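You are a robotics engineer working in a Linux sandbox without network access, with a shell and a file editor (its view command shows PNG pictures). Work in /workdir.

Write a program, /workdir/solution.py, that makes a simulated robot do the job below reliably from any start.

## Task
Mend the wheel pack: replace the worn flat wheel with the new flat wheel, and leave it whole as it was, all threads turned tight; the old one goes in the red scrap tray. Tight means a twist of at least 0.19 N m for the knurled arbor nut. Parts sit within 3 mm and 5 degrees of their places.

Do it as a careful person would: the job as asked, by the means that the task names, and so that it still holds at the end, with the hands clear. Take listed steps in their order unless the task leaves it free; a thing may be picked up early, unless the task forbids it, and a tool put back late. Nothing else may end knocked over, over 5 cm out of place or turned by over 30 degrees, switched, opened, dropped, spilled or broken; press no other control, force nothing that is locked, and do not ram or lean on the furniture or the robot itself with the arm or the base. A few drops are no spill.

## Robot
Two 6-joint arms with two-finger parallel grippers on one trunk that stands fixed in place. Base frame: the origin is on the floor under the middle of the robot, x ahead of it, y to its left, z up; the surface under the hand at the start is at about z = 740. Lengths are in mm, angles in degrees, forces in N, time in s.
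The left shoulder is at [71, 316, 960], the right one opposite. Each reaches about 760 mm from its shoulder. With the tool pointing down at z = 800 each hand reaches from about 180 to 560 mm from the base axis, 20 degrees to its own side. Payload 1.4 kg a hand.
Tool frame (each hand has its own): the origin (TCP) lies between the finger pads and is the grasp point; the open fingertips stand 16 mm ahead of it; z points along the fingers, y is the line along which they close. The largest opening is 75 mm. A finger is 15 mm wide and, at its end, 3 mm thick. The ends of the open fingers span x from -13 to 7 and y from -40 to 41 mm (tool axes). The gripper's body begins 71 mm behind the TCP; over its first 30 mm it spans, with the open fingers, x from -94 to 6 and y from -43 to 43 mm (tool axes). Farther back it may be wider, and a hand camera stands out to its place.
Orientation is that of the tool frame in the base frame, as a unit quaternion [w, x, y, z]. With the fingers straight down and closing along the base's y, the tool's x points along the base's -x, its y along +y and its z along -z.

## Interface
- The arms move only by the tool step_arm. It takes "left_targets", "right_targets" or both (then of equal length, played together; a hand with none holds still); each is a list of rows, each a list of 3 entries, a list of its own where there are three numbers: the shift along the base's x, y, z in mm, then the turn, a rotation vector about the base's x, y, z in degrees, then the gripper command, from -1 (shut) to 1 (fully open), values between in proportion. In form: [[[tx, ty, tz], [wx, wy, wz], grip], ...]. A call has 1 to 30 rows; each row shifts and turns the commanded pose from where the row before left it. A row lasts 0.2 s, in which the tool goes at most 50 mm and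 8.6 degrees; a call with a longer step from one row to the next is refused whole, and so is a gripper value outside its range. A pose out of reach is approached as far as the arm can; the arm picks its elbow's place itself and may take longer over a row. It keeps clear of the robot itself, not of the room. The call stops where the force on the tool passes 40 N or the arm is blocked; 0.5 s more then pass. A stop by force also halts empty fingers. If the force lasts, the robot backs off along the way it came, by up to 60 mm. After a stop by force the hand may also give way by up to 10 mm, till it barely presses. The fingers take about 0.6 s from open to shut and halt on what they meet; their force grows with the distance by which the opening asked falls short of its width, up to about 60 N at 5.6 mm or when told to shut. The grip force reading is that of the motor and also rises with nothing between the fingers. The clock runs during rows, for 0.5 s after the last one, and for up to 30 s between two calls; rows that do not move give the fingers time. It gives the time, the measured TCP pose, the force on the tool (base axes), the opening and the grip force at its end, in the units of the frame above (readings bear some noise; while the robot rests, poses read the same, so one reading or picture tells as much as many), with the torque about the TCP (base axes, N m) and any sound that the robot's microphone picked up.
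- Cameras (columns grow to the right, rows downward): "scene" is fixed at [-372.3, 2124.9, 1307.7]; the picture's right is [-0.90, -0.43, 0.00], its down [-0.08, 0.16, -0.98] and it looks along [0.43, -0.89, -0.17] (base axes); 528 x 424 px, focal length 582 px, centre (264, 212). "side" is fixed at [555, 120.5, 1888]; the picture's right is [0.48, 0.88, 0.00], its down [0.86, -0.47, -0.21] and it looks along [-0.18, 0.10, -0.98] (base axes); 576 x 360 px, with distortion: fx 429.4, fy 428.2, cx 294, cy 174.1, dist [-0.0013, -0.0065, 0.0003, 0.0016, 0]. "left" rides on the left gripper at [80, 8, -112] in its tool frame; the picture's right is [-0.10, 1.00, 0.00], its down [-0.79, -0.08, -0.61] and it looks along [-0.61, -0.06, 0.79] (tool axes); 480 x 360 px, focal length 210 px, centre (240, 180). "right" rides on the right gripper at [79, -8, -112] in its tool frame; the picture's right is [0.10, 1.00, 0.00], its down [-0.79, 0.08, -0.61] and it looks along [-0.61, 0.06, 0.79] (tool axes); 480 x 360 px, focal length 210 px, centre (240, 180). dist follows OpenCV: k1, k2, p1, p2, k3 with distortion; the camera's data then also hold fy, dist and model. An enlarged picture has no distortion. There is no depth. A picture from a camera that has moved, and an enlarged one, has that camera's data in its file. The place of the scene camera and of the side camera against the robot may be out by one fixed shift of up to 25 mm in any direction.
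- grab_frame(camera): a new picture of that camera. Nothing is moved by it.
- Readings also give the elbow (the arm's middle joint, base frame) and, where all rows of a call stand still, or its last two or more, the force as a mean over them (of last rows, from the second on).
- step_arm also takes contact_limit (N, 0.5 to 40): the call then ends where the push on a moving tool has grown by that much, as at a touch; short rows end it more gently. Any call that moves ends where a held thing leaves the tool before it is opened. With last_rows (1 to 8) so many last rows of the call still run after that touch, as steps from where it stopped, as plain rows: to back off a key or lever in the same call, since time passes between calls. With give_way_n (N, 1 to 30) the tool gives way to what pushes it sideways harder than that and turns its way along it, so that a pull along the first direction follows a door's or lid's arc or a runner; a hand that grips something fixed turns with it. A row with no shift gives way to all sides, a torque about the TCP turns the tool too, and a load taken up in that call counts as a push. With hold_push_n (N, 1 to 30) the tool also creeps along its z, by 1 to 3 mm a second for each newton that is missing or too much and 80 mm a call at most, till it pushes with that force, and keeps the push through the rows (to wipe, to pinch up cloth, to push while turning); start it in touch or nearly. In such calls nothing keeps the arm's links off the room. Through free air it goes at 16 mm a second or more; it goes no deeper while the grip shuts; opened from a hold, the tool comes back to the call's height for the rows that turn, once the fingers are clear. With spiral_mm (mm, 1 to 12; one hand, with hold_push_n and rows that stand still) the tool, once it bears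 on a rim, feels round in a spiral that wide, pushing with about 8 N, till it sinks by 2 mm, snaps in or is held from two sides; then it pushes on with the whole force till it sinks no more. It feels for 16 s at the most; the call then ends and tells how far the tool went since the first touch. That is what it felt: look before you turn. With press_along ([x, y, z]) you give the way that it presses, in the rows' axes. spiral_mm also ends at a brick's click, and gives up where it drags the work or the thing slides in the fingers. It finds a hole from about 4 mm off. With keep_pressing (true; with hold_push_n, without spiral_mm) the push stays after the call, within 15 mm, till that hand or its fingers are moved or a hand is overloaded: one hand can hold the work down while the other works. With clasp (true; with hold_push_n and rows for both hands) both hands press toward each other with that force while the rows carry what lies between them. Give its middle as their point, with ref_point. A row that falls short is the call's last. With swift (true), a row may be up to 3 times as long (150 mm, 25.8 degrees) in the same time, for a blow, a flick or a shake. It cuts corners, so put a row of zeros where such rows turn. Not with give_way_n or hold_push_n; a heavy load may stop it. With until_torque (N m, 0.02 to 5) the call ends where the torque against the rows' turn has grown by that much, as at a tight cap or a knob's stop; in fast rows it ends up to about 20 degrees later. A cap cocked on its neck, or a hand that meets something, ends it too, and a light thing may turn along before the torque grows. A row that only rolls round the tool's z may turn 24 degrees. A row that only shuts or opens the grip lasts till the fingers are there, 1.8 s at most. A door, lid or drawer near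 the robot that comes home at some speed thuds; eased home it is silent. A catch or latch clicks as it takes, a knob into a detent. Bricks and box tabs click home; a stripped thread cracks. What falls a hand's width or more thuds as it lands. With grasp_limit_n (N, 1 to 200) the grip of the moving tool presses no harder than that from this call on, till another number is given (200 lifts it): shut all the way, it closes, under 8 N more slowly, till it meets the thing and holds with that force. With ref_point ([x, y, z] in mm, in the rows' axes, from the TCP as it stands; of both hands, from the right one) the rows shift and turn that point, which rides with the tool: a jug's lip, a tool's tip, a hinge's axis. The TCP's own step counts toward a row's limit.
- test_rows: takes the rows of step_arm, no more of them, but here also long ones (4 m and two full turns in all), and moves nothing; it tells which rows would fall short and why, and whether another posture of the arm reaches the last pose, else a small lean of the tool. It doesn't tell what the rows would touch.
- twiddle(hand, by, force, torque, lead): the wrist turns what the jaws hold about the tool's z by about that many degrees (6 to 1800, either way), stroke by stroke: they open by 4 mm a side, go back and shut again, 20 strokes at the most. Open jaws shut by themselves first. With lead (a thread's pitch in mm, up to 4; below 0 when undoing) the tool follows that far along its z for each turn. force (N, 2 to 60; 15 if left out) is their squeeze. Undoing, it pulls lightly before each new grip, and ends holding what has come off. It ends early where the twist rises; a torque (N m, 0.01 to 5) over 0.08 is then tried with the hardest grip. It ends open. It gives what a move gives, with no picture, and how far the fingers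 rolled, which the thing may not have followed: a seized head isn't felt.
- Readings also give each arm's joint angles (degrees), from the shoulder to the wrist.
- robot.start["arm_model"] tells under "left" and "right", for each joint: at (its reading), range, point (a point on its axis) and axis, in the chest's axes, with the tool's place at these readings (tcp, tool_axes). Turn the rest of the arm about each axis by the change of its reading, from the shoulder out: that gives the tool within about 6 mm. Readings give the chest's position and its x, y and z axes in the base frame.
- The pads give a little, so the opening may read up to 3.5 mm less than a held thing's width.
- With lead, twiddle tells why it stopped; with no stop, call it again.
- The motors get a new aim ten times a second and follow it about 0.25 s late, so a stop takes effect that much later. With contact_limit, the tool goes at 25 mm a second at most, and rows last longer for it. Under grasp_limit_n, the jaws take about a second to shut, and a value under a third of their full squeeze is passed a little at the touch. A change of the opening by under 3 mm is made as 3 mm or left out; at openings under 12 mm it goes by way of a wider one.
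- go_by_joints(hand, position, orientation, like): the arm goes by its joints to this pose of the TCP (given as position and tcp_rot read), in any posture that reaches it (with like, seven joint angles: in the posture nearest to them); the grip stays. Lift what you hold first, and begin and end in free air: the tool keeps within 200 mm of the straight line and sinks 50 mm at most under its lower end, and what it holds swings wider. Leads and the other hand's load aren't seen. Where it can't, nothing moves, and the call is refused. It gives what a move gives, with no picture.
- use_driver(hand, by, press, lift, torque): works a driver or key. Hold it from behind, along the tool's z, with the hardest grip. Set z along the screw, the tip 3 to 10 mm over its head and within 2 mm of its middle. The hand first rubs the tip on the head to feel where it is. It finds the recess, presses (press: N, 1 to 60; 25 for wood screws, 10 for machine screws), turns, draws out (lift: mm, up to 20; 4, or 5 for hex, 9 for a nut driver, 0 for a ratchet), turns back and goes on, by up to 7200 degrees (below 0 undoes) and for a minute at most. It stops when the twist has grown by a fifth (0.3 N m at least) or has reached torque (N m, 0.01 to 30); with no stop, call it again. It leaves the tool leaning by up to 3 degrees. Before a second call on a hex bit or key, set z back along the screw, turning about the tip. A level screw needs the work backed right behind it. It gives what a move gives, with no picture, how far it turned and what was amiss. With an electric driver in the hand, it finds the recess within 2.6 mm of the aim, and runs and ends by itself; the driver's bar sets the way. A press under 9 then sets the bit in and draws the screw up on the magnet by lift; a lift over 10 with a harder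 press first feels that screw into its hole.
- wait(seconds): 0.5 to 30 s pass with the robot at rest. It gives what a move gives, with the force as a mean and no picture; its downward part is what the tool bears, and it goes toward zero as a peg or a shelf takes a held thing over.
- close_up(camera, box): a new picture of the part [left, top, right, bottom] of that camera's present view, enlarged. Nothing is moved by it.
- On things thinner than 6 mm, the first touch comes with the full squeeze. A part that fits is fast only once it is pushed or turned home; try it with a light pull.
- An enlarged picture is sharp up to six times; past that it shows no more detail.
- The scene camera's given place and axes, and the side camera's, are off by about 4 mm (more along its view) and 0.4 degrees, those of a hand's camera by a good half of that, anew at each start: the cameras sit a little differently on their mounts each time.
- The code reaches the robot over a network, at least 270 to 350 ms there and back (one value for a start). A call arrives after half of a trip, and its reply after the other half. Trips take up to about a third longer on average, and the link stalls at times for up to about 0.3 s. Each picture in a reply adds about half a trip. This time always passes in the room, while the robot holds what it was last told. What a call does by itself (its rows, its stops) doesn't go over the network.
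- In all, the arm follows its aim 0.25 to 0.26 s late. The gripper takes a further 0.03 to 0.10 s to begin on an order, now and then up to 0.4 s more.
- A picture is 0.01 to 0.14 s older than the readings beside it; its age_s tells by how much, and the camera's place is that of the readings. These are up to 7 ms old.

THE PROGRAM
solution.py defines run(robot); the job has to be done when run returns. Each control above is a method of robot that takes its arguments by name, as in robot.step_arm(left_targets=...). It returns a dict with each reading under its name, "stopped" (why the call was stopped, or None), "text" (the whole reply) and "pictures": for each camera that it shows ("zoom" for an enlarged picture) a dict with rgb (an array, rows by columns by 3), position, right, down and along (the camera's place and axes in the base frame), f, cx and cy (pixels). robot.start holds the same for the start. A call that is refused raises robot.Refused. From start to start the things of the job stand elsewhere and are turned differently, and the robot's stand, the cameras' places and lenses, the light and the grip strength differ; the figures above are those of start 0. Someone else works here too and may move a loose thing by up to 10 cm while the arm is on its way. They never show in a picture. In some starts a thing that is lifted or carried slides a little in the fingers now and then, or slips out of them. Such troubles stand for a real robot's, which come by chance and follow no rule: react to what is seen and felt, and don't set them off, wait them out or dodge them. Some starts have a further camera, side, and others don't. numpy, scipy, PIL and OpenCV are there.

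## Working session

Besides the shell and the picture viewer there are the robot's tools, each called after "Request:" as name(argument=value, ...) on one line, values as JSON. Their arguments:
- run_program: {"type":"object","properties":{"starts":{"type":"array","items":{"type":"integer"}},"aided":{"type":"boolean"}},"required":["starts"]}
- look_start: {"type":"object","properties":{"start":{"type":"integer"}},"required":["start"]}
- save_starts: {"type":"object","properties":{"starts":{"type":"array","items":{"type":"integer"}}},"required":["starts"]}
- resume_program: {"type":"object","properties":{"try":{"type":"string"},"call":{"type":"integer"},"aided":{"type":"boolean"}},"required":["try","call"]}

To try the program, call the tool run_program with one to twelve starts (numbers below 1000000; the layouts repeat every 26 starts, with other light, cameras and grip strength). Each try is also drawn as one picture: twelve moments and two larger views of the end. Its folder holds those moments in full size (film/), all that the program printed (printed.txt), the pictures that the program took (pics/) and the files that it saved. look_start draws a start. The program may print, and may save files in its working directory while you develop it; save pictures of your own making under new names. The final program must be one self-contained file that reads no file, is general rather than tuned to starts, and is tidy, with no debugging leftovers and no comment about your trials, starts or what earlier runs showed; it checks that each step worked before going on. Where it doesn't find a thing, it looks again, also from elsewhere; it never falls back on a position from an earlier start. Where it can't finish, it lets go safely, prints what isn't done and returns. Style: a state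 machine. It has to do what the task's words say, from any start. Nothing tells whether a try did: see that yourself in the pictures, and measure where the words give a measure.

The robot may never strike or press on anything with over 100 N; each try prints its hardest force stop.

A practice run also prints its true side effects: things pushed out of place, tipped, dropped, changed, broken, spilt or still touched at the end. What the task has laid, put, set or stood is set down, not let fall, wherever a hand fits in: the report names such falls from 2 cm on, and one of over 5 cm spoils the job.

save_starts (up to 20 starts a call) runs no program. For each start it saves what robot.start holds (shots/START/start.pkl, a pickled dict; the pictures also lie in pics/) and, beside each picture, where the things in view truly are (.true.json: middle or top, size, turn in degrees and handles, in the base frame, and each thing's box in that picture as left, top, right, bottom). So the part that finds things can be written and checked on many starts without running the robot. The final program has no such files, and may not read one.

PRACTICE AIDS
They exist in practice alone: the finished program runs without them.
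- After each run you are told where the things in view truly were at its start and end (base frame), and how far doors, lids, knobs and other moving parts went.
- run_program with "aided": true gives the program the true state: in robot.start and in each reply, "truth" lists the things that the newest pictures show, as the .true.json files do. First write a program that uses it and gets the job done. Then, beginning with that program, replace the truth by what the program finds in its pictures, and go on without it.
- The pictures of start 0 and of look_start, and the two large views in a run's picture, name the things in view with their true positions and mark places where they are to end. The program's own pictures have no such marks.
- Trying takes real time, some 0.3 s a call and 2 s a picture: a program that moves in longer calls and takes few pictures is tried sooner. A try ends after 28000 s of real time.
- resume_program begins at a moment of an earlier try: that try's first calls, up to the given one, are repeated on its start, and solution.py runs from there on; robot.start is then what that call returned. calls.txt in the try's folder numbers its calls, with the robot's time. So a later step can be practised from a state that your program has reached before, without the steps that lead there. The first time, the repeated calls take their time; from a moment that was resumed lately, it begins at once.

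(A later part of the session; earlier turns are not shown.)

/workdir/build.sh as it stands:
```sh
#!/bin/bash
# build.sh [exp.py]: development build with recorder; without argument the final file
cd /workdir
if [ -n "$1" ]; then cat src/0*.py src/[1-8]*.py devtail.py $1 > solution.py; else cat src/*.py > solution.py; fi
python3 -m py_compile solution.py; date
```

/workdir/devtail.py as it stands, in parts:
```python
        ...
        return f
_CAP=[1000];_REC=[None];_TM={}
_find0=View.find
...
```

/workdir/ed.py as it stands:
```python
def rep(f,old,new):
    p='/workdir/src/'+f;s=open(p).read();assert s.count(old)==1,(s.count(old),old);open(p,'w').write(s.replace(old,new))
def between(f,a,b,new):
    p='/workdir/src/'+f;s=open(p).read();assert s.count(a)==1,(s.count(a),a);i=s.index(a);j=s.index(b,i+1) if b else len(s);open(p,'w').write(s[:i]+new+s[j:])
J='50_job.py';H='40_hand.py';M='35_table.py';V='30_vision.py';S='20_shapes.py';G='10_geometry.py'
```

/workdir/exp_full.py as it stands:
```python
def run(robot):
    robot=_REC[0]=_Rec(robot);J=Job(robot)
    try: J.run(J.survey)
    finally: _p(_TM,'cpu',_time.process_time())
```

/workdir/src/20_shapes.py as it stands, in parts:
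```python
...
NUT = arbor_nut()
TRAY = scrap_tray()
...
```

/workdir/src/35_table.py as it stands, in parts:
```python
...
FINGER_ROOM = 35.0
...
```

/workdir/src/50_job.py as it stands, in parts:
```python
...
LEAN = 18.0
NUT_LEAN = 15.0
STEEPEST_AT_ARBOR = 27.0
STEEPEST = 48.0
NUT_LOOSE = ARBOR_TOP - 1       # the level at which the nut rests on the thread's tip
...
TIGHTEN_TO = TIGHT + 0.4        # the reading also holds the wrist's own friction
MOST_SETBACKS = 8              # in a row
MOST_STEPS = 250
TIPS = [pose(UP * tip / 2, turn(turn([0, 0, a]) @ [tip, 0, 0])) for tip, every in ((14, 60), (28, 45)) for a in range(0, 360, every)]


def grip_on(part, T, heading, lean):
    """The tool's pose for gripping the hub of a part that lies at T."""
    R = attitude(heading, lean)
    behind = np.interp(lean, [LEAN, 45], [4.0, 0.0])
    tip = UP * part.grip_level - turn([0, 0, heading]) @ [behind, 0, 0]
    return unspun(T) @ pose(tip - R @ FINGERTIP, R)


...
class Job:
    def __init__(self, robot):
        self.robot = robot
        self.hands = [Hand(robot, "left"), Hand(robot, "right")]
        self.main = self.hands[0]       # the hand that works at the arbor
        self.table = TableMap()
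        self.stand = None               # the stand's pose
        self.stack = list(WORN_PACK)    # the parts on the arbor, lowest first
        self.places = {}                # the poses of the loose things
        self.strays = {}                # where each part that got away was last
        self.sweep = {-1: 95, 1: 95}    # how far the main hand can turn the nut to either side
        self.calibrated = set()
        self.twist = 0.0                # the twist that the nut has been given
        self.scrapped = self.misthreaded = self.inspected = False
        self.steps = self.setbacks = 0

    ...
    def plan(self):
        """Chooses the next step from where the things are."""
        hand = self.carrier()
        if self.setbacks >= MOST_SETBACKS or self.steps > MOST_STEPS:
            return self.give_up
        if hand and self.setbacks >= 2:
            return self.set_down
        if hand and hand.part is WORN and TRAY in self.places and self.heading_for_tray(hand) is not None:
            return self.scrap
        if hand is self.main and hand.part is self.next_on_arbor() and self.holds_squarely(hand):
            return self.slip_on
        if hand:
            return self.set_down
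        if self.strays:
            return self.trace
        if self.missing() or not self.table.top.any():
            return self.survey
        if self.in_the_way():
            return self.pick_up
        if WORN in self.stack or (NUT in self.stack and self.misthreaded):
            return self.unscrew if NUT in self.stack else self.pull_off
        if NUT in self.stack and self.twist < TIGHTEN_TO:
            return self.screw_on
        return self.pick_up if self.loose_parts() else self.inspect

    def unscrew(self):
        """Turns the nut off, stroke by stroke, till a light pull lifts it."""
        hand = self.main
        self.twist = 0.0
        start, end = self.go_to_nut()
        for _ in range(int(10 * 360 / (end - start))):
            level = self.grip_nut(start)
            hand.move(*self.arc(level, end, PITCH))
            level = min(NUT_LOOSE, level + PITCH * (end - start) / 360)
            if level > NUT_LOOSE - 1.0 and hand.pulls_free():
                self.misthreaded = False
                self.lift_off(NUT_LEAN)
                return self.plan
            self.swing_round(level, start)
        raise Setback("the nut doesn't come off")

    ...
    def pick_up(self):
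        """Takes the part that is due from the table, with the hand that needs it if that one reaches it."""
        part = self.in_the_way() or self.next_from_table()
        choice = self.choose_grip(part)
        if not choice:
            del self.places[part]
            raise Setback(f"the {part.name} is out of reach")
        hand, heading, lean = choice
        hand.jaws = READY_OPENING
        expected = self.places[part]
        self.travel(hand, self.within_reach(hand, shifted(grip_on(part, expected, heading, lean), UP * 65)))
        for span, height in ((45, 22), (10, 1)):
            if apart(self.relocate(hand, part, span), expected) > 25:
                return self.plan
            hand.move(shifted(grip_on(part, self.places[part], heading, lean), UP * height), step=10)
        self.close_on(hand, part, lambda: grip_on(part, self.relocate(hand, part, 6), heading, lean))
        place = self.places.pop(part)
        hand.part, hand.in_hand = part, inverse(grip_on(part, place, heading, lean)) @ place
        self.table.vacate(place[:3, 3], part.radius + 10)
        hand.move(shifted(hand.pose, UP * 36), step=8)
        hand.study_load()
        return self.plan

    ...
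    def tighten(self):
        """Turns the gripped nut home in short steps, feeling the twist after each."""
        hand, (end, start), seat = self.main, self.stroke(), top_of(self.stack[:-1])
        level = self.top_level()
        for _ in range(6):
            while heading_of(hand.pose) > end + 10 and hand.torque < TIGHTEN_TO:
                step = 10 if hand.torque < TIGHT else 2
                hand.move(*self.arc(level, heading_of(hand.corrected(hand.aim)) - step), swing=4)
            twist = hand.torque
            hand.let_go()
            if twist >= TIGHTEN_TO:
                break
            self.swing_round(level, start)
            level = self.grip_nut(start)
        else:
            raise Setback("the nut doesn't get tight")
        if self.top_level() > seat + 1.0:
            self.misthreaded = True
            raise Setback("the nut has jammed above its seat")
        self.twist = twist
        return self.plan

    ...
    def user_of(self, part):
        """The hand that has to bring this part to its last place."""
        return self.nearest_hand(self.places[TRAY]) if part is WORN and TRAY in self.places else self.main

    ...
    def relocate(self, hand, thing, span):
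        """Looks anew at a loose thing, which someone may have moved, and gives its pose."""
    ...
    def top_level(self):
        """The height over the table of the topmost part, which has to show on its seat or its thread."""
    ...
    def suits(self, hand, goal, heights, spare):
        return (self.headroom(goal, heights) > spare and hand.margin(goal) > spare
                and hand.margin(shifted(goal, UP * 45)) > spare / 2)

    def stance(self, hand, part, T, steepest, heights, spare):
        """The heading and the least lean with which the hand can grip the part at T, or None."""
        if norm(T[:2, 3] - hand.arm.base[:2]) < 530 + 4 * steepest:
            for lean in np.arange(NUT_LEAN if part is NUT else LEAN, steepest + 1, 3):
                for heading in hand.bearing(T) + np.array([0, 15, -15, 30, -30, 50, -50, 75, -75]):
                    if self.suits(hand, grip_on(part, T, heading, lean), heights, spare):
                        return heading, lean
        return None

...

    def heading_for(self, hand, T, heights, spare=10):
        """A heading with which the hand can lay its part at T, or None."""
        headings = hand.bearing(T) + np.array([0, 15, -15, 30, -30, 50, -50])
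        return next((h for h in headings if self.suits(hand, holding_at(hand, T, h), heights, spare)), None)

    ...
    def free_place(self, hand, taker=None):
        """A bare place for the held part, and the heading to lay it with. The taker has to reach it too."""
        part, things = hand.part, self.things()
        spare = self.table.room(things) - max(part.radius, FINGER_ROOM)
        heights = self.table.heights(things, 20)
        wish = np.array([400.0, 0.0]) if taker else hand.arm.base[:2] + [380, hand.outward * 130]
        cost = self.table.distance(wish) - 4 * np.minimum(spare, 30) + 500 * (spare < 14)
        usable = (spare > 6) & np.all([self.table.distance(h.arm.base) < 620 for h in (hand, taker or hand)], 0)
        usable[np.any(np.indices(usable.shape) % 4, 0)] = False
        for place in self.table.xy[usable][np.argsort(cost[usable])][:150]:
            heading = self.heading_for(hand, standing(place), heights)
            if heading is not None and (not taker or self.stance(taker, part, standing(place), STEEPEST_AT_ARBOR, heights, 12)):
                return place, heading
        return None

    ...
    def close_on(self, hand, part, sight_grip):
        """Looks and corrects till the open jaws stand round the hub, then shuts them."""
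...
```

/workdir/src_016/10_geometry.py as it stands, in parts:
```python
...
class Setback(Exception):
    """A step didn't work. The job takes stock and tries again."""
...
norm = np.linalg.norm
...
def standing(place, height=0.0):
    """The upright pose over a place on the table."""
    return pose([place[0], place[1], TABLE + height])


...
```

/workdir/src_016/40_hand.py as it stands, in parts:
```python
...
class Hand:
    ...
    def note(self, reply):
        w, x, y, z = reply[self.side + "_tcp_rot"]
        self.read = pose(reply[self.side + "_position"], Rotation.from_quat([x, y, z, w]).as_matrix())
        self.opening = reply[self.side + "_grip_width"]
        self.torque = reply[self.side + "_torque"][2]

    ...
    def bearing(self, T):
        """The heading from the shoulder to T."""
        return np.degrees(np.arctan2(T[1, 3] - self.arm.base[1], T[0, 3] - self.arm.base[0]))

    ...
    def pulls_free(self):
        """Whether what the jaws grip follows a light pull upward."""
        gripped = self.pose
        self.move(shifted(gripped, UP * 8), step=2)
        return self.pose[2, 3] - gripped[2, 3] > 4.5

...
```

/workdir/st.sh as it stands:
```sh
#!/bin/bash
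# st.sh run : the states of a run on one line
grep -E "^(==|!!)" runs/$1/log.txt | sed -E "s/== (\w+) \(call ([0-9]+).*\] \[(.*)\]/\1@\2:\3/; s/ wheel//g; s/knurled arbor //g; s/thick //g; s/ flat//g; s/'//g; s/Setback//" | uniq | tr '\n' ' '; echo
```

View /workdir/v/a.png

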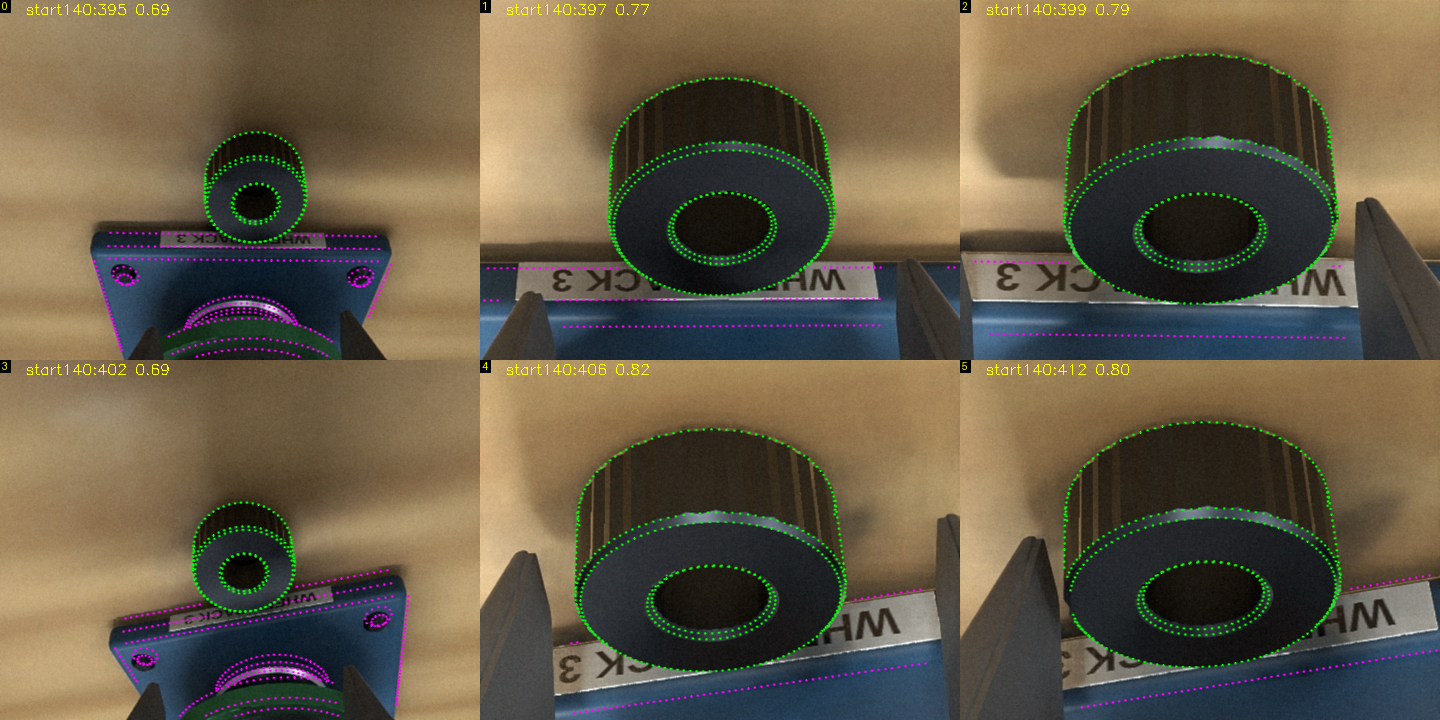

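```bash
cd /workdir && cp -r src src_018 && cat > t.py <<'EOF'
from ed import *
rep(H,'''        self.opening = reply[self.side + "_grip_width"]
''','''        self.time, self.opening = reply["time"], reply[self.side + "_grip_width"]
''')
rep(J,'''MOST_SETBACKS = 8              # in a row
MOST_STEPS = 250
''','''MOST_SETBACKS = 8               # in a row
MOST_STEPS = 250
PATIENCE = 2200.0               # seconds
''')
rep(J,'''        if self.setbacks >= MOST_SETBACKS or self.steps > MOST_STEPS:
''','''        if self.setbacks >= MOST_SETBACKS or self.steps > MOST_STEPS or max(h.time for h in self.hands) > PATIENCE:
''')
rep(J,'''            if level > NUT_LOOSE - 1.0 and hand.pulls_free():''','''            if (level > NUT_LOOSE - 1.0 or self.misthreaded) and hand.pulls_free():''')
rep(J,'''        else:
            raise Setback("the nut doesn't get tight")
        if self.top_level() > seat + 1.0:
            self.misthreaded = True
            raise Setback("the nut has jammed above its seat")
''','''        self.misthreaded = twist < TIGHTEN_TO or self.top_level() > seat + 1.0
        if self.misthreaded:
            raise Setback("the nut doesn't get tight on its seat")
''')
between(J,'    def stance(self','    def heading_for(self','''    def stances(self, hand, part, T, steepest, heights, spare):
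        """The headings and leans with which the hand can grip the part at T, the least lean first."""
        if norm(T[:2, 3] - hand.arm.base[:2]) < 530 + 4 * steepest:
            for lean in np.arange(NUT_LEAN if part is NUT else LEAN, steepest + 1, 3):
                for heading in hand.bearing(T) + np.array([0, 15, -15, 30, -30, 50, -50, 75, -75]):
                    if self.suits(hand, grip_on(part, T, heading, lean), heights, spare):
                        yield heading, lean

    def choose_grip(self, part):
        """The hand, heading and lean for a loose part: its user's if possible, and with room to spare. Else None."""
        user = self.user_of(part)
        other = self.other(user)
        things = [(thing, T) for thing, T in self.things() if thing is not TRAY or part.radius < FINGER_ROOM]
        options = [(user, STEEPEST_AT_ARBOR, 24), (user, STEEPEST_AT_ARBOR, 12), (user, STEEPEST, 12), (other, STEEPEST, 24)]
        options += [(other, STEEPEST, 12)] + [(hand, STEEPEST, berth) for berth in (8, 4, 0) for hand in (user, other)]
        for hand, steepest, berth in options:
            heights = self.table.heights(things, berth, without=part)
            for heading, lean in self.stances(hand, part, self.places[part], steepest, heights, berth / 2):
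                if not any(h is hand and abs(heading - a) < 35 and abs(lean - b) < 7 for h, a, b in self.missed_grips):
                    return hand, heading, lean
        return None

''')
rep(J,'''self.stance(taker, part, standing(place), STEEPEST_AT_ARBOR, heights, 12)):''','''any(self.stances(taker, part, standing(place), STEEPEST_AT_ARBOR, heights, 12))):''')
rep(J,'''        self.close_on(hand, part, lambda: grip_on(part, self.relocate(hand, part, 6), heading, lean))
''','''        self.missed_grips.append(choice)
        self.close_on(hand, part, lambda: grip_on(part, self.relocate(hand, part, 6), heading, lean))
        self.missed_grips.clear()
''')
rep(J,'''        self.calibrated = set()
''','''        self.missed_grips = []          # the grips on the table that have failed since the last good one
        self.calibrated = set()
''')
EOF
python3 t.py && sed -i 's/_CAP=\[1000\]/_CAP=[1500]/' devtail.py && ./build.sh exp_full.py && cat dev.py mkresume.py
```

```text
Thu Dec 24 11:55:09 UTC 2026
import glob,json,pickle,sys,time
from PIL import Image
for _f in sorted(glob.glob('/workdir/src/[1-8]*.py')): exec(compile(open(_f).read(),_f,'exec'))
from dev0 import load
from mont import mont
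np.set_printoptions(precision=2,suppress=True,linewidth=200)
def draw(v,items,S=2):
    im=cv2.resize(v.rgb,None,fx=S,fy=S,interpolation=cv2.INTER_CUBIC)
    cols=[(0,255,0),(255,0,255),(0,255,255),(255,255,0)]
    for k,(sh,T) in enumerate(items):
        C=inverse(v.camera)@T
        p,t,_=v.outline(sh,C,[o for j,o in enumerate(items) if j!=k])
        for u in v.pixels(apply(C,p)): cv2.circle(im,tuple(np.rint(((u+.5)*S-.5)*16).astype(int)),int(10*S**.5),cols[k%4],-1,cv2.LINE_AA,4)
    return im
def toolof(o,h):
    w,x,y,z=o[h+'_tcp_rot'];return pose(o[h+'_position'],Rotation.from_quat([x,y,z,w]).as_matrix())
def camof(p): return pose(p['position'],Rotation.from_matrix(np.array([p['right'],p['down'],p['along']]).T).as_matrix())
def _sh(d):
    s=Shape();s.__dict__.update(d);s.cones=[tuple(c)+(0,)*(5-len(c)) for c in s.cones];return s
def finds(run):
    out=[];f=open(f'/workdir/runs/{run}/finds.pkl','rb')
    while True:
        try: r=pickle.load(f)
        except Exception: break
        r['shape']=_sh(r['shape'])
        if 'others' in r['k']: r['k']['others']=[(_sh(o),w) for o,w in r['k']['others']]
        r['name']=getattr(r['shape'],'name','stand');out.append(r)
    return out
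def viewof(r):
    C=r['camera']
    return View(dict(rgb=cv2.imdecode(r['png'],1),f=r['f'],cx=r['centre'][0]+.5,cy=r['centre'][1]+.5,right=C[:3,0],down=C[:3,1],along=C[:3,2],position=C[:3,3]),FH(r['tool'],C,r['opening'],r.get('wood',(35,.5,.75))))
def truth(s):
    out={}
    for f in glob.glob(f'/workdir/shots/{s%26}/**/*.true.json',recursive=True):
        for t in json.load(open(f))['things']:
            if 'centre' in t: out[t['name']]=t
    return out
def states(run):
    f=open(f'/workdir/runs/{run}/states.pkl','rb');S=[]
    while True:
        try:S.append(pickle.load(f))
        except EOFError:break
    return S
def jobat(run,call,robot=None):
    s=open('/workdir/devtail.py').read()
    g=dict(globals(),_pk=pickle);exec(s[s.index('_ALL='):s.index('for _n in')],g)
    return g['_restore'](robot,[x for x in states(run) if x[0]<=call][-1][2])
def ik(A,goal):
    angles=np.array([0.0, 40, 0, 90, 50, 90, 0])
    for _ in range(60):
        T,Jm=A.forward(angles);error=np.r_[goal[:3,3]-T[:3,3],200*cv2.Rodrigues(goal[:3,:3]@T[:3,:3].T)[0].ravel()]
        step=np.degrees(np.linalg.solve(Jm.T@Jm+25*np.eye(6),Jm.T@error));angles[A.moving]+=step*min(1,25/(1e-9+np.abs(step).max()))
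    return angles
class FH:
    def __init__(s,tool,cam,opening,wood=(35,.5,.75)): s.pose=tool;s.mount=inverse(tool)@cam;s.opening=opening;s.wood=wood
def fullview(run,r,file):
    """full frame taken at the pose of find record r"""
    j=json.load(open(f'/workdir/runs/{run}/pics/{file}.json'));C=r['camera']
    return View(dict(rgb=np.array(Image.open(f'/workdir/runs/{run}/pics/{file}.png').convert('RGB')),f=j['f'],cx=j['cx'],cy=j['cy']),FH(r['tool'],C,r['opening'],r['wood']))
def views(run):
    f=open(f'/workdir/runs/{run}/views.pkl','rb');S={}
    while True:
        try:r=pickle.load(f);S[r['n']]=r
        except EOFError:break
    return S
# mkresume.py run call exp.py : builds a development solution that starts from the recorded state
import sys,pickle,base64,os
run,call,exp=sys.argv[1],int(sys.argv[2]),sys.argv[3]
f=open(f'/workdir/runs/{run}/states.pkl','rb');S=[]
while True:
    try:S.append(pickle.load(f))
    except EOFError:break
n,name,blob=[s for s in S if s[0]==call][-1]
open('/workdir/_exp.py','w').write(f'''import base64
def _begin(robot):
    robot=_REC[0]=_Rec(robot);robot.n={n}
    J=_restore(robot,base64.b64decode({base64.b64encode(blob)!r}))
    return robot,J,getattr(J,{name!r})
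'''+open(exp).read())
print(n,name);os.system('/workdir/build.sh _exp.py')
```

```bash
cd /workdir && cat > t.py <<'EOF'
from ed import *
rep(J,'''            del self.places[part]
            raise Setback(f"the {part.name} is out of reach")''','''            del self.places[part]
            self.missed_grips.clear()
            raise Setback(f"the {part.name} is out of reach")''')
EOF
python3 t.py && ./build.sh exp_full.py
```

```text
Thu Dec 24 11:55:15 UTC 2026
```

Request:
run_program(starts=[200,201,202,203,204,205,206,207,208,209,210,211], aided=false)

```text
start 200: the program ran to its end; ended at 870 s after 542 calls; force stops 1, the hardest at 45 N; side effects: none; picture: runs/019_start200/film.png
truly, at the start (base frame, mm): new flat wheel middle [317.0, 12.0, 750.0], turned -157.0 degrees; bevel wheel middle [453.0, 415.0, 814.0], turned -90.0 degrees; thick spacer middle [453.0, 415.0, 828.0], turned -90.0 degrees; dish wheel middle [453.0, 415.0, 841.0], turned -90.0 degrees; knurled arbor nut middle [453.0, 415.0, 857.0], turned -90.0 degrees; worn flat wheel middle [453.0, 415.0, 794.0], turned -90.0 degrees; red scrap tray top [413.0, -155.0, 744.0], turned -90.0 degrees; red scrap tray middle [413.0, -155.0, 751.0], turned -90.0 degrees; desk code reader middle [403.0, 155.0, 769.0], turned -80.0 degrees
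truly, at the end (base frame, mm): new flat wheel middle [453.0, 415.0, 794.0], turned -92.0 degrees; bevel wheel middle [453.0, 415.0, 814.0], turned -88.0 degrees; thick spacer middle [453.0, 415.0, 828.0], turned -88.0 degrees; dish wheel middle [453.0, 415.0, 841.0], turned -87.0 degrees; knurled arbor nut middle [453.0, 415.0, 857.0], turned -52.0 degrees; worn flat wheel middle [418.0, -157.0, 754.0], turned -159.0 degrees; red scrap tray top [413.0, -155.0, 744.0], turned -90.0 degrees; desk code reader middle [403.0, 155.0, 769.0], turned -80.0 degrees; red scrap tray middle [413.0, -155.0, 751.0], turned -90.0 degrees
Setback in set_down: the left hand didn't get there: stopped in row 2 (left hand): the force on the tool passed its limit at 45 N (the readings are from after the stop); the commanded pose is now the measured one.
Done: the pack is mended, its nut read 0.62 N m, and the worn wheel is in the tray.

start 201: the program ran to its end; ended at 870 s after 505 calls; force stops 0; side effects: none; picture: runs/019_start201/film.png
truly, at the start (base frame, mm): new flat wheel middle [637.0, 185.0, 750.0], turned 24.0 degrees; bevel wheel middle [553.0, 315.0, 814.0], turned -90.0 degrees; dish wheel middle [553.0, 315.0, 841.0], turned -90.0 degrees; knurled arbor nut middle [553.0, 315.0, 857.0], turned -90.0 degrees; worn flat wheel middle [553.0, 315.0, 794.0], turned -90.0 degrees; red scrap tray top [513.0, -255.0, 744.0], turned -90.0 degrees; red scrap tray middle [513.0, -255.0, 751.0], turned -90.0 degrees; desk code reader middle [503.0, 55.0, 769.0], turned -80.0 degrees
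truly, at the end (base frame, mm): new flat wheel middle [553.0, 315.0, 794.0], turned 37.0 degrees; bevel wheel middle [553.0, 315.0, 814.0], turned -89.0 degrees; thick spacer middle [553.0, 315.0, 828.0], turned -90.0 degrees; dish wheel middle [553.0, 315.0, 841.0], turned -90.0 degrees; knurled arbor nut middle [553.0, 315.0, 857.0], turned -72.0 degrees; worn flat wheel middle [514.0, -257.0, 754.0], turned -165.0 degrees; red scrap tray top [513.0, -255.0, 744.0], turned -90.0 degrees; red scrap tray middle [513.0, -255.0, 751.0], turned -90.0 degrees; desk code reader middle [503.0, 55.0, 769.0], turned -80.0 degrees
Done: the pack is mended, its nut read 0.71 N m, and the worn wheel is in the tray.

start 202: the program ran to its end; ended at 905 s after 536 calls; force stops 0; side effects: none; picture: runs/019_start202/film.png
truly, at the start (base frame, mm): new flat wheel middle [634.0, -71.0, 750.0], turned 72.0 degrees; bevel wheel middle [553.0, 215.0, 814.0], turned -90.0 degrees; thick spacer middle [553.0, 215.0, 828.0], turned -90.0 degrees; dish wheel middle [553.0, 215.0, 841.0], turned -90.0 degrees; knurled arbor nut middle [553.0, 215.0, 857.0], turned -90.0 degrees; worn flat wheel middle [553.0, 215.0, 794.0], turned -90.0 degrees; red scrap tray top [547.0, -256.0, 744.0], turned 1.0 degrees; desk code reader middle [503.0, -45.0, 769.0], turned -80.0 degrees; red scrap tray middle [547.0, -256.0, 751.0], turned 1.0 degrees
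truly, at the end (base frame, mm): new flat wheel middle [553.0, 215.0, 794.0], turned 137.0 degrees; bevel wheel middle [553.0, 215.0, 814.0], turned -89.0 degrees; thick spacer middle [553.0, 214.0, 828.0], turned -88.0 degrees; dish wheel middle [553.0, 214.0, 841.0], turned -87.0 degrees; knurled arbor nut middle [553.0, 215.0, 857.0], turned -34.0 degrees; worn flat wheel middle [548.0, -255.0, 754.0], turned -156.0 degrees; red scrap tray top [547.0, -256.0, 744.0], turned 1.0 degrees; red scrap tray middle [547.0, -256.0, 751.0], turned 1.0 degrees; desk code reader middle [503.0, -45.0, 769.0], turned -80.0 degrees
Setback in set_down: the dish wheel slipped out of the left hand.
Done: the pack is mended, its nut read 0.76 N m, and the worn wheel is in the tray.

start 203: the program ran to its end; ended at 880 s after 530 calls; force stops 0; side effects: none; picture: runs/019_start203/film.png
truly, at the start (base frame, mm): new flat wheel middle [466.0, -136.0, 750.0], turned -18.0 degrees; bevel wheel middle [553.0, 265.0, 814.0], turned -90.0 degrees; thick spacer middle [553.0, 265.0, 828.0], turned -90.0 degrees; dish wheel middle [553.0, 265.0, 841.0], turned -90.0 degrees; knurled arbor nut middle [553.0, 265.0, 857.0], turned -90.0 degrees; worn flat wheel middle [553.0, 265.0, 794.0], turned -90.0 degrees; red scrap tray top [513.0, -305.0, 744.0], turned -90.0 degrees; desk code reader middle [503.0, 5.0, 769.0], turned -80.0 degrees; red scrap tray middle [513.0, -305.0, 751.0], turned -90.0 degrees
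truly, at the end (base frame, mm): thin spacer middle [554.0, 265.0, 780.0], turned -90.0 degrees; new flat wheel middle [553.0, 264.0, 794.0], turned 25.0 degrees; bevel wheel middle [553.0, 265.0, 814.0], turned -89.0 degrees; thick spacer middle [553.0, 265.0, 828.0], turned -90.0 degrees; dish wheel middle [553.0, 265.0, 841.0], turned -90.0 degrees; knurled arbor nut middle [553.0, 265.0, 857.0], turned -70.0 degrees; worn flat wheel middle [514.0, -303.0, 754.0], turned -166.0 degrees; red scrap tray top [513.0, -305.0, 744.0], turned -90.0 degrees; red scrap tray middle [513.0, -305.0, 751.0], turned -90.0 degrees
Done: the pack is mended, its nut read 0.84 N m, and the worn wheel is in the tray.

start 204: the program ran to its end; ended at 942 s after 547 calls; force stops 0; side effects: none; picture: runs/019_start204/film.png
truly, at the start (base frame, mm): new flat wheel middle [448.0, -177.0, 750.0], turned -69.0 degrees; bevel wheel middle [553.0, 215.0, 814.0], turned -90.0 degrees; thick spacer middle [553.0, 215.0, 828.0], turned -90.0 degrees; dish wheel middle [553.0, 215.0, 841.0], turned -90.0 degrees; knurled arbor nut middle [553.0, 215.0, 857.0], turned -90.0 degrees; worn flat wheel middle [553.0, 215.0, 794.0], turned -90.0 degrees; red scrap tray top [513.0, -355.0, 744.0], turned -90.0 degrees; desk code reader middle [503.0, -45.0, 769.0], turned -80.0 degrees; red scrap tray middle [513.0, -355.0, 751.0], turned -90.0 degrees
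truly, at the end (base frame, mm): new flat wheel middle [553.0, 215.0, 794.0], turned -2.0 degrees; bevel wheel middle [553.0, 215.0, 814.0], turned -90.0 degrees; thick spacer middle [553.0, 215.0, 828.0], turned -90.0 degrees; dish wheel middle [553.0, 215.0, 841.0], turned -90.0 degrees; knurled arbor nut middle [553.0, 215.0, 857.0], turned -43.0 degrees; worn flat wheel middle [514.0, -353.0, 754.0], turned -168.0 degrees; red scrap tray top [513.0, -355.0, 744.0], turned -90.0 degrees; red scrap tray middle [513.0, -355.0, 751.0], turned -90.0 degrees; desk code reader middle [503.0, -45.0, 769.0], turned -80.0 degrees
Done: the pack is mended, its nut read 0.61 N m, and the worn wheel is in the tray.

start 205: the program ran to its end; ended at 900 s after 522 calls; force stops 0; side effects: none; picture: runs/019_start205/film.png
truly, at the start (base frame, mm): new flat wheel middle [380.0, 18.0, 750.0], turned -146.0 degrees; bevel wheel middle [503.0, 415.0, 814.0], turned -90.0 degrees; thick spacer middle [503.0, 415.0, 828.0], turned -90.0 degrees; dish wheel middle [503.0, 415.0, 841.0], turned -90.0 degrees; knurled arbor nut middle [503.0, 415.0, 857.0], turned -90.0 degrees; worn flat wheel middle [503.0, 415.0, 794.0], turned -90.0 degrees; red scrap tray top [463.0, -155.0, 744.0], turned -90.0 degrees; red scrap tray middle [463.0, -155.0, 751.0], turned -90.0 degrees; desk code reader middle [453.0, 155.0, 769.0], turned -80.0 degrees
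truly, at the end (base frame, mm): new flat wheel middle [503.0, 415.0, 794.0], turned -89.0 degrees; bevel wheel middle [503.0, 415.0, 814.0], turned -91.0 degrees; thick spacer middle [503.0, 415.0, 828.0], turned -91.0 degrees; dish wheel middle [503.0, 415.0, 841.0], turned -91.0 degrees; knurled arbor nut middle [503.0, 415.0, 857.0], turned -4.0 degrees; worn flat wheel middle [464.0, -157.0, 754.0], turned -152.0 degrees; red scrap tray top [463.0, -155.0, 744.0], turned -90.0 degrees; desk code reader middle [453.0, 155.0, 769.0], turned -80.0 degrees; red scrap tray middle [463.0, -155.0, 751.0], turned -90.0 degrees; wheel pack leaflet middle [709.0, 288.0, 873.0], turned -80.0 degrees
Setback in pick_up: the knurled arbor nut isn't where it was.
Done: the pack is mended, its nut read 0.61 N m, and the worn wheel is in the tray.

start 206: the program ran to its end; ended at 929 s after 562 calls; force stops 0; side effects: none; picture: runs/019_start206/film.png
truly, at the start (base frame, mm): new flat wheel middle [630.0, -130.0, 750.0], turned -140.0 degrees; bevel wheel middle [553.0, 265.0, 814.0], turned -90.0 degrees; thick spacer middle [553.0, 265.0, 828.0], turned -90.0 degrees; dish wheel middle [553.0, 265.0, 841.0], turned -90.0 degrees; knurled arbor nut middle [553.0, 265.0, 857.0], turned -90.0 degrees; worn flat wheel middle [553.0, 265.0, 794.0], turned -90.0 degrees; red scrap tray top [513.0, -305.0, 744.0], turned -90.0 degrees; desk code reader middle [503.0, 5.0, 769.0], turned -80.0 degrees; red scrap tray middle [513.0, -305.0, 751.0], turned -90.0 degrees
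truly, at the end (base frame, mm): new flat wheel middle [553.0, 265.0, 794.0], turned -80.0 degrees; bevel wheel middle [553.0, 265.0, 814.0], turned -90.0 degrees; thick spacer middle [553.0, 265.0, 828.0], turned -90.0 degrees; dish wheel middle [553.0, 265.0, 841.0], turned -90.0 degrees; knurled arbor nut middle [553.0, 265.0, 857.0], turned -53.0 degrees; worn flat wheel middle [515.0, -305.0, 754.0], turned -167.0 degrees; red scrap tray top [513.0, -305.0, 744.0], turned -90.0 degrees; red scrap tray middle [513.0, -305.0, 751.0], turned -90.0 degrees
Done: the pack is mended, its nut read 0.72 N m, and the worn wheel is in the tray.

start 207: the program ran to its end; ended at 930 s after 561 calls; force stops 0; side effects: none; picture: runs/019_start207/film.png
truly, at the start (base frame, mm): new flat wheel middle [471.0, -83.0, 750.0], turned -136.0 degrees; bevel wheel middle [553.0, 315.0, 814.0], turned -90.0 degrees; thick spacer middle [553.0, 315.0, 828.0], turned -90.0 degrees; dish wheel middle [553.0, 315.0, 841.0], turned -90.0 degrees; knurled arbor nut middle [553.0, 315.0, 857.0], turned -90.0 degrees; worn flat wheel middle [553.0, 315.0, 794.0], turned -90.0 degrees; red scrap tray top [513.0, -255.0, 744.0], turned -90.0 degrees; desk code reader middle [503.0, 55.0, 769.0], turned -80.0 degrees; red scrap tray middle [513.0, -255.0, 751.0], turned -90.0 degrees
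truly, at the end (base frame, mm): new flat wheel middle [553.0, 315.0, 794.0], turned -92.0 degrees; bevel wheel middle [553.0, 315.0, 814.0], turned -91.0 degrees; thick spacer middle [553.0, 315.0, 828.0], turned -91.0 degrees; dish wheel middle [553.0, 315.0, 841.0], turned -92.0 degrees; knurled arbor nut middle [553.0, 315.0, 857.0], turned -90.0 degrees; worn flat wheel middle [514.0, -254.0, 754.0], turned -165.0 degrees; red scrap tray top [513.0, -255.0, 744.0], turned -90.0 degrees; red scrap tray middle [513.0, -255.0, 751.0], turned -90.0 degrees; desk code reader middle [503.0, 55.0, 769.0], turned -80.0 degrees
Setback in pick_up: the worn flat wheel can't be made out in the fingers.
Setback in recover: the worn flat wheel slipped out of the right hand.
Done: the pack is mended, its nut read 0.83 N m, and the worn wheel is in the tray.

start 208: the program ran to its end; ended at 891 s after 522 calls; force stops 0; side effects: none; picture: runs/019_start208/film.png
truly, at the start (base frame, mm): new flat wheel middle [456.0, 25.0, 750.0], turned -39.0 degrees; bevel wheel middle [503.0, 415.0, 814.0], turned -90.0 degrees; thick spacer middle [503.0, 415.0, 828.0], turned -90.0 degrees; dish wheel middle [503.0, 415.0, 841.0], turned -90.0 degrees; knurled arbor nut middle [503.0, 415.0, 857.0], turned -90.0 degrees; worn flat wheel middle [503.0, 415.0, 794.0], turned -90.0 degrees; red scrap tray top [463.0, -155.0, 744.0], turned -90.0 degrees; red scrap tray middle [463.0, -155.0, 751.0], turned -90.0 degrees
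truly, at the end (base frame, mm): new flat wheel middle [503.0, 415.0, 794.0], turned -20.0 degrees; bevel wheel middle [503.0, 415.0, 814.0], turned -89.0 degrees; thick spacer middle [503.0, 415.0, 828.0], turned -89.0 degrees; dish wheel middle [503.0, 415.0, 841.0], turned -89.0 degrees; knurled arbor nut middle [503.0, 415.0, 857.0], turned -80.0 degrees; worn flat wheel middle [468.0, -161.0, 754.0], turned -173.0 degrees; red scrap tray top [463.0, -155.0, 744.0], turned -90.0 degrees; desk code reader middle [453.0, 155.0, 769.0], turned -80.0 degrees; red scrap tray middle [463.0, -155.0, 751.0], turned -90.0 degrees
Done: the pack is mended, its nut read 0.74 N m, and the worn wheel is in the tray.

start 209: the program ran to its end; ended at 922 s after 530 calls; force stops 0; side effects: none; picture: runs/019_start209/film.png
truly, at the start (base frame, mm): new flat wheel middle [678.0, -112.0, 750.0], turned -5.0 degrees; bevel wheel middle [553.0, 315.0, 814.0], turned -90.0 degrees; thick spacer middle [553.0, 315.0, 828.0], turned -90.0 degrees; dish wheel middle [553.0, 315.0, 841.0], turned -90.0 degrees; knurled arbor nut middle [553.0, 315.0, 857.0], turned -90.0 degrees; worn flat wheel middle [553.0, 315.0, 794.0], turned -90.0 degrees; red scrap tray top [513.0, -255.0, 744.0], turned -90.0 degrees; red scrap tray middle [513.0, -255.0, 751.0], turned -90.0 degrees; desk code reader middle [503.0, 55.0, 769.0], turned -80.0 degrees
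truly, at the end (base frame, mm): new flat wheel middle [553.0, 315.0, 794.0], turned 61.0 degrees; bevel wheel middle [553.0, 315.0, 814.0], turned -90.0 degrees; thick spacer middle [553.0, 315.0, 828.0], turned -90.0 degrees; dish wheel middle [553.0, 315.0, 841.0], turned -90.0 degrees; knurled arbor nut middle [553.0, 315.0, 857.0], turned -77.0 degrees; worn flat wheel middle [515.0, -255.0, 754.0], turned -168.0 degrees; red scrap tray top [513.0, -255.0, 744.0], turned -90.0 degrees; red scrap tray middle [513.0, -255.0, 751.0], turned -90.0 degrees; desk code reader middle [503.0, 55.0, 769.0], turned -80.0 degrees
Done: the pack is mended, its nut read 0.85 N m, and the worn wheel is in the tray.

start 210: the program ran to its end; ended at 904 s after 534 calls; force stops 0; side effects: none; picture: runs/019_start210/film.png
truly, at the start (base frame, mm): new flat wheel middle [480.0, -88.0, 750.0], turned -147.0 degrees; bevel wheel middle [553.0, 315.0, 814.0], turned -90.0 degrees; dish wheel middle [553.0, 315.0, 841.0], turned -90.0 degrees; knurled arbor nut middle [553.0, 315.0, 857.0], turned -90.0 degrees; worn flat wheel middle [553.0, 315.0, 794.0], turned -90.0 degrees; red scrap tray top [513.0, -255.0, 744.0], turned -90.0 degrees; red scrap tray middle [513.0, -255.0, 751.0], turned -90.0 degrees; desk code reader middle [503.0, 55.0, 769.0], turned -80.0 degrees
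truly, at the end (base frame, mm): new flat wheel middle [553.0, 315.0, 794.0], turned -103.0 degrees; bevel wheel middle [553.0, 315.0, 814.0], turned -95.0 degrees; thick spacer middle [553.0, 315.0, 828.0], turned -90.0 degrees; dish wheel middle [553.0, 315.0, 841.0], turned -90.0 degrees; knurled arbor nut middle [553.0, 315.0, 857.0], turned -67.0 degrees; worn flat wheel middle [515.0, -254.0, 754.0], turned -168.0 degrees; red scrap tray top [513.0, -255.0, 744.0], turned -90.0 degrees; red scrap tray middle [513.0, -255.0, 751.0], turned -90.0 degrees; desk code reader middle [503.0, 55.0, 769.0], turned -80.0 degrees
Done: the pack is mended, its nut read 0.72 N m, and the worn wheel is in the tray.

start 211: the program ran to its end; ended at 920 s after 565 calls; force stops 0; side effects: none; picture: runs/019_start211/film.png
truly, at the start (base frame, mm): new flat wheel middle [579.0, 95.0, 750.0], turned 120.0 degrees; bevel wheel middle [553.0, 215.0, 814.0], turned -90.0 degrees; thick spacer middle [553.0, 215.0, 828.0], turned -90.0 degrees; dish wheel middle [553.0, 215.0, 841.0], turned -90.0 degrees; knurled arbor nut middle [553.0, 215.0, 857.0], turned -90.0 degrees; worn flat wheel middle [553.0, 215.0, 794.0], turned -90.0 degrees; red scrap tray top [521.0, -277.0, 744.0], turned -21.0 degrees; desk code reader middle [503.0, -45.0, 769.0], turned -80.0 degrees; red scrap tray middle [521.0, -277.0, 751.0], turned -21.0 degrees
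truly, at the end (base frame, mm): new flat wheel middle [553.0, 215.0, 794.0], turned 133.0 degrees; bevel wheel middle [553.0, 215.0, 814.0], turned -90.0 degrees; thick spacer middle [553.0, 215.0, 828.0], turned -89.0 degrees; dish wheel middle [553.0, 215.0, 841.0], turned -89.0 degrees; knurled arbor nut middle [553.0, 215.0, 857.0], turned -37.0 degrees; worn flat wheel middle [521.0, -279.0, 754.0], turned -161.0 degrees; red scrap tray top [521.0, -277.0, 744.0], turned -21.0 degrees; red scrap tray middle [521.0, -277.0, 751.0], turned -21.0 degrees; desk code reader middle [503.0, -45.0, 769.0], turned -80.0 degrees
Setback in slip_on: the knurled arbor nut doesn't line up with the arbor.
Done: the pack is mended, its nut read 0.70 N m, and the worn wheel is in the tray.
```

```bash
cd /workdir; ./st.sh 019_start200; ./st.sh 019_start211; ./st.sh 019_start207; grep -n "passed its limit" runs/019_start200/log.txt | cut -c1-60
```

```text
survey@0: unscrew@45: set_down@118:nut pull_off@129: set_down@140:dish pull_off@150: set_down@161:spacer pull_off@172: set_down@183:bevel !!  set_down ("the left hand didnt get there: stopped in row 2 (left hand): the force on the tool passed its limit at 45 N (the readings are from after the stop); the commanded pose is now the measured one") recover@191:bevel set_down@192:bevel pull_off@202: set_down@215:worn pick_up@225: scrap@237:worn pick_up@252: slip_on@262:new pick_up@290: slip_on@303:bevel pick_up@331: slip_on@342:spacer pick_up@364: slip_on@375:dish pick_up@400: slip_on@411:nut start_thread@426:nut screw_on@431: tighten@486: inspect@535: report@542: 
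survey@0: unscrew@44: set_down@132:nut pull_off@144: set_down@155:dish pull_off@166: set_down@177:spacer pull_off@188: set_down@199:bevel pull_off@211: set_down@222:worn pick_up@232: pick_up@237: scrap@248:worn pick_up@263: slip_on@275:new pick_up@306: slip_on@317:bevel pick_up@345: slip_on@356:spacer pick_up@375: slip_on@386:dish pick_up@414: slip_on@425:nut !!  slip_on ("the nut doesnt line up with the arbor") recover@449:nut slip_on@450:nut start_thread@462:nut screw_on@467: tighten@537: inspect@558: report@565: 
survey@0: unscrew@45: set_down@123:nut pull_off@134: set_down@147:dish pull_off@158: set_down@169:spacer pull_off@180: set_down@191:bevel pull_off@201: set_down@212:worn pick_up@222: !!  pick_up ("the worn cant be made out in the fingers") recover@235:worn !!  recover (the worn slipped out of the right hand) recover@236:worn trace@238: pick_up@241: scrap@253:worn pick_up@268: slip_on@280:new pick_up@305: slip_on@316:bevel pick_up@344: slip_on@355:spacer pick_up@383: slip_on@394:dish pick_up@416: slip_on@427:nut start_thread@442:nut screw_on@447: tighten@512: inspect@554: report@561: 
365:#191 t347 step l n2 [ 0.  0. -4.] [0. 0. 0.]  -> [322.7,
367:!!  set_down Setback("the left hand didn't get there: st
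```

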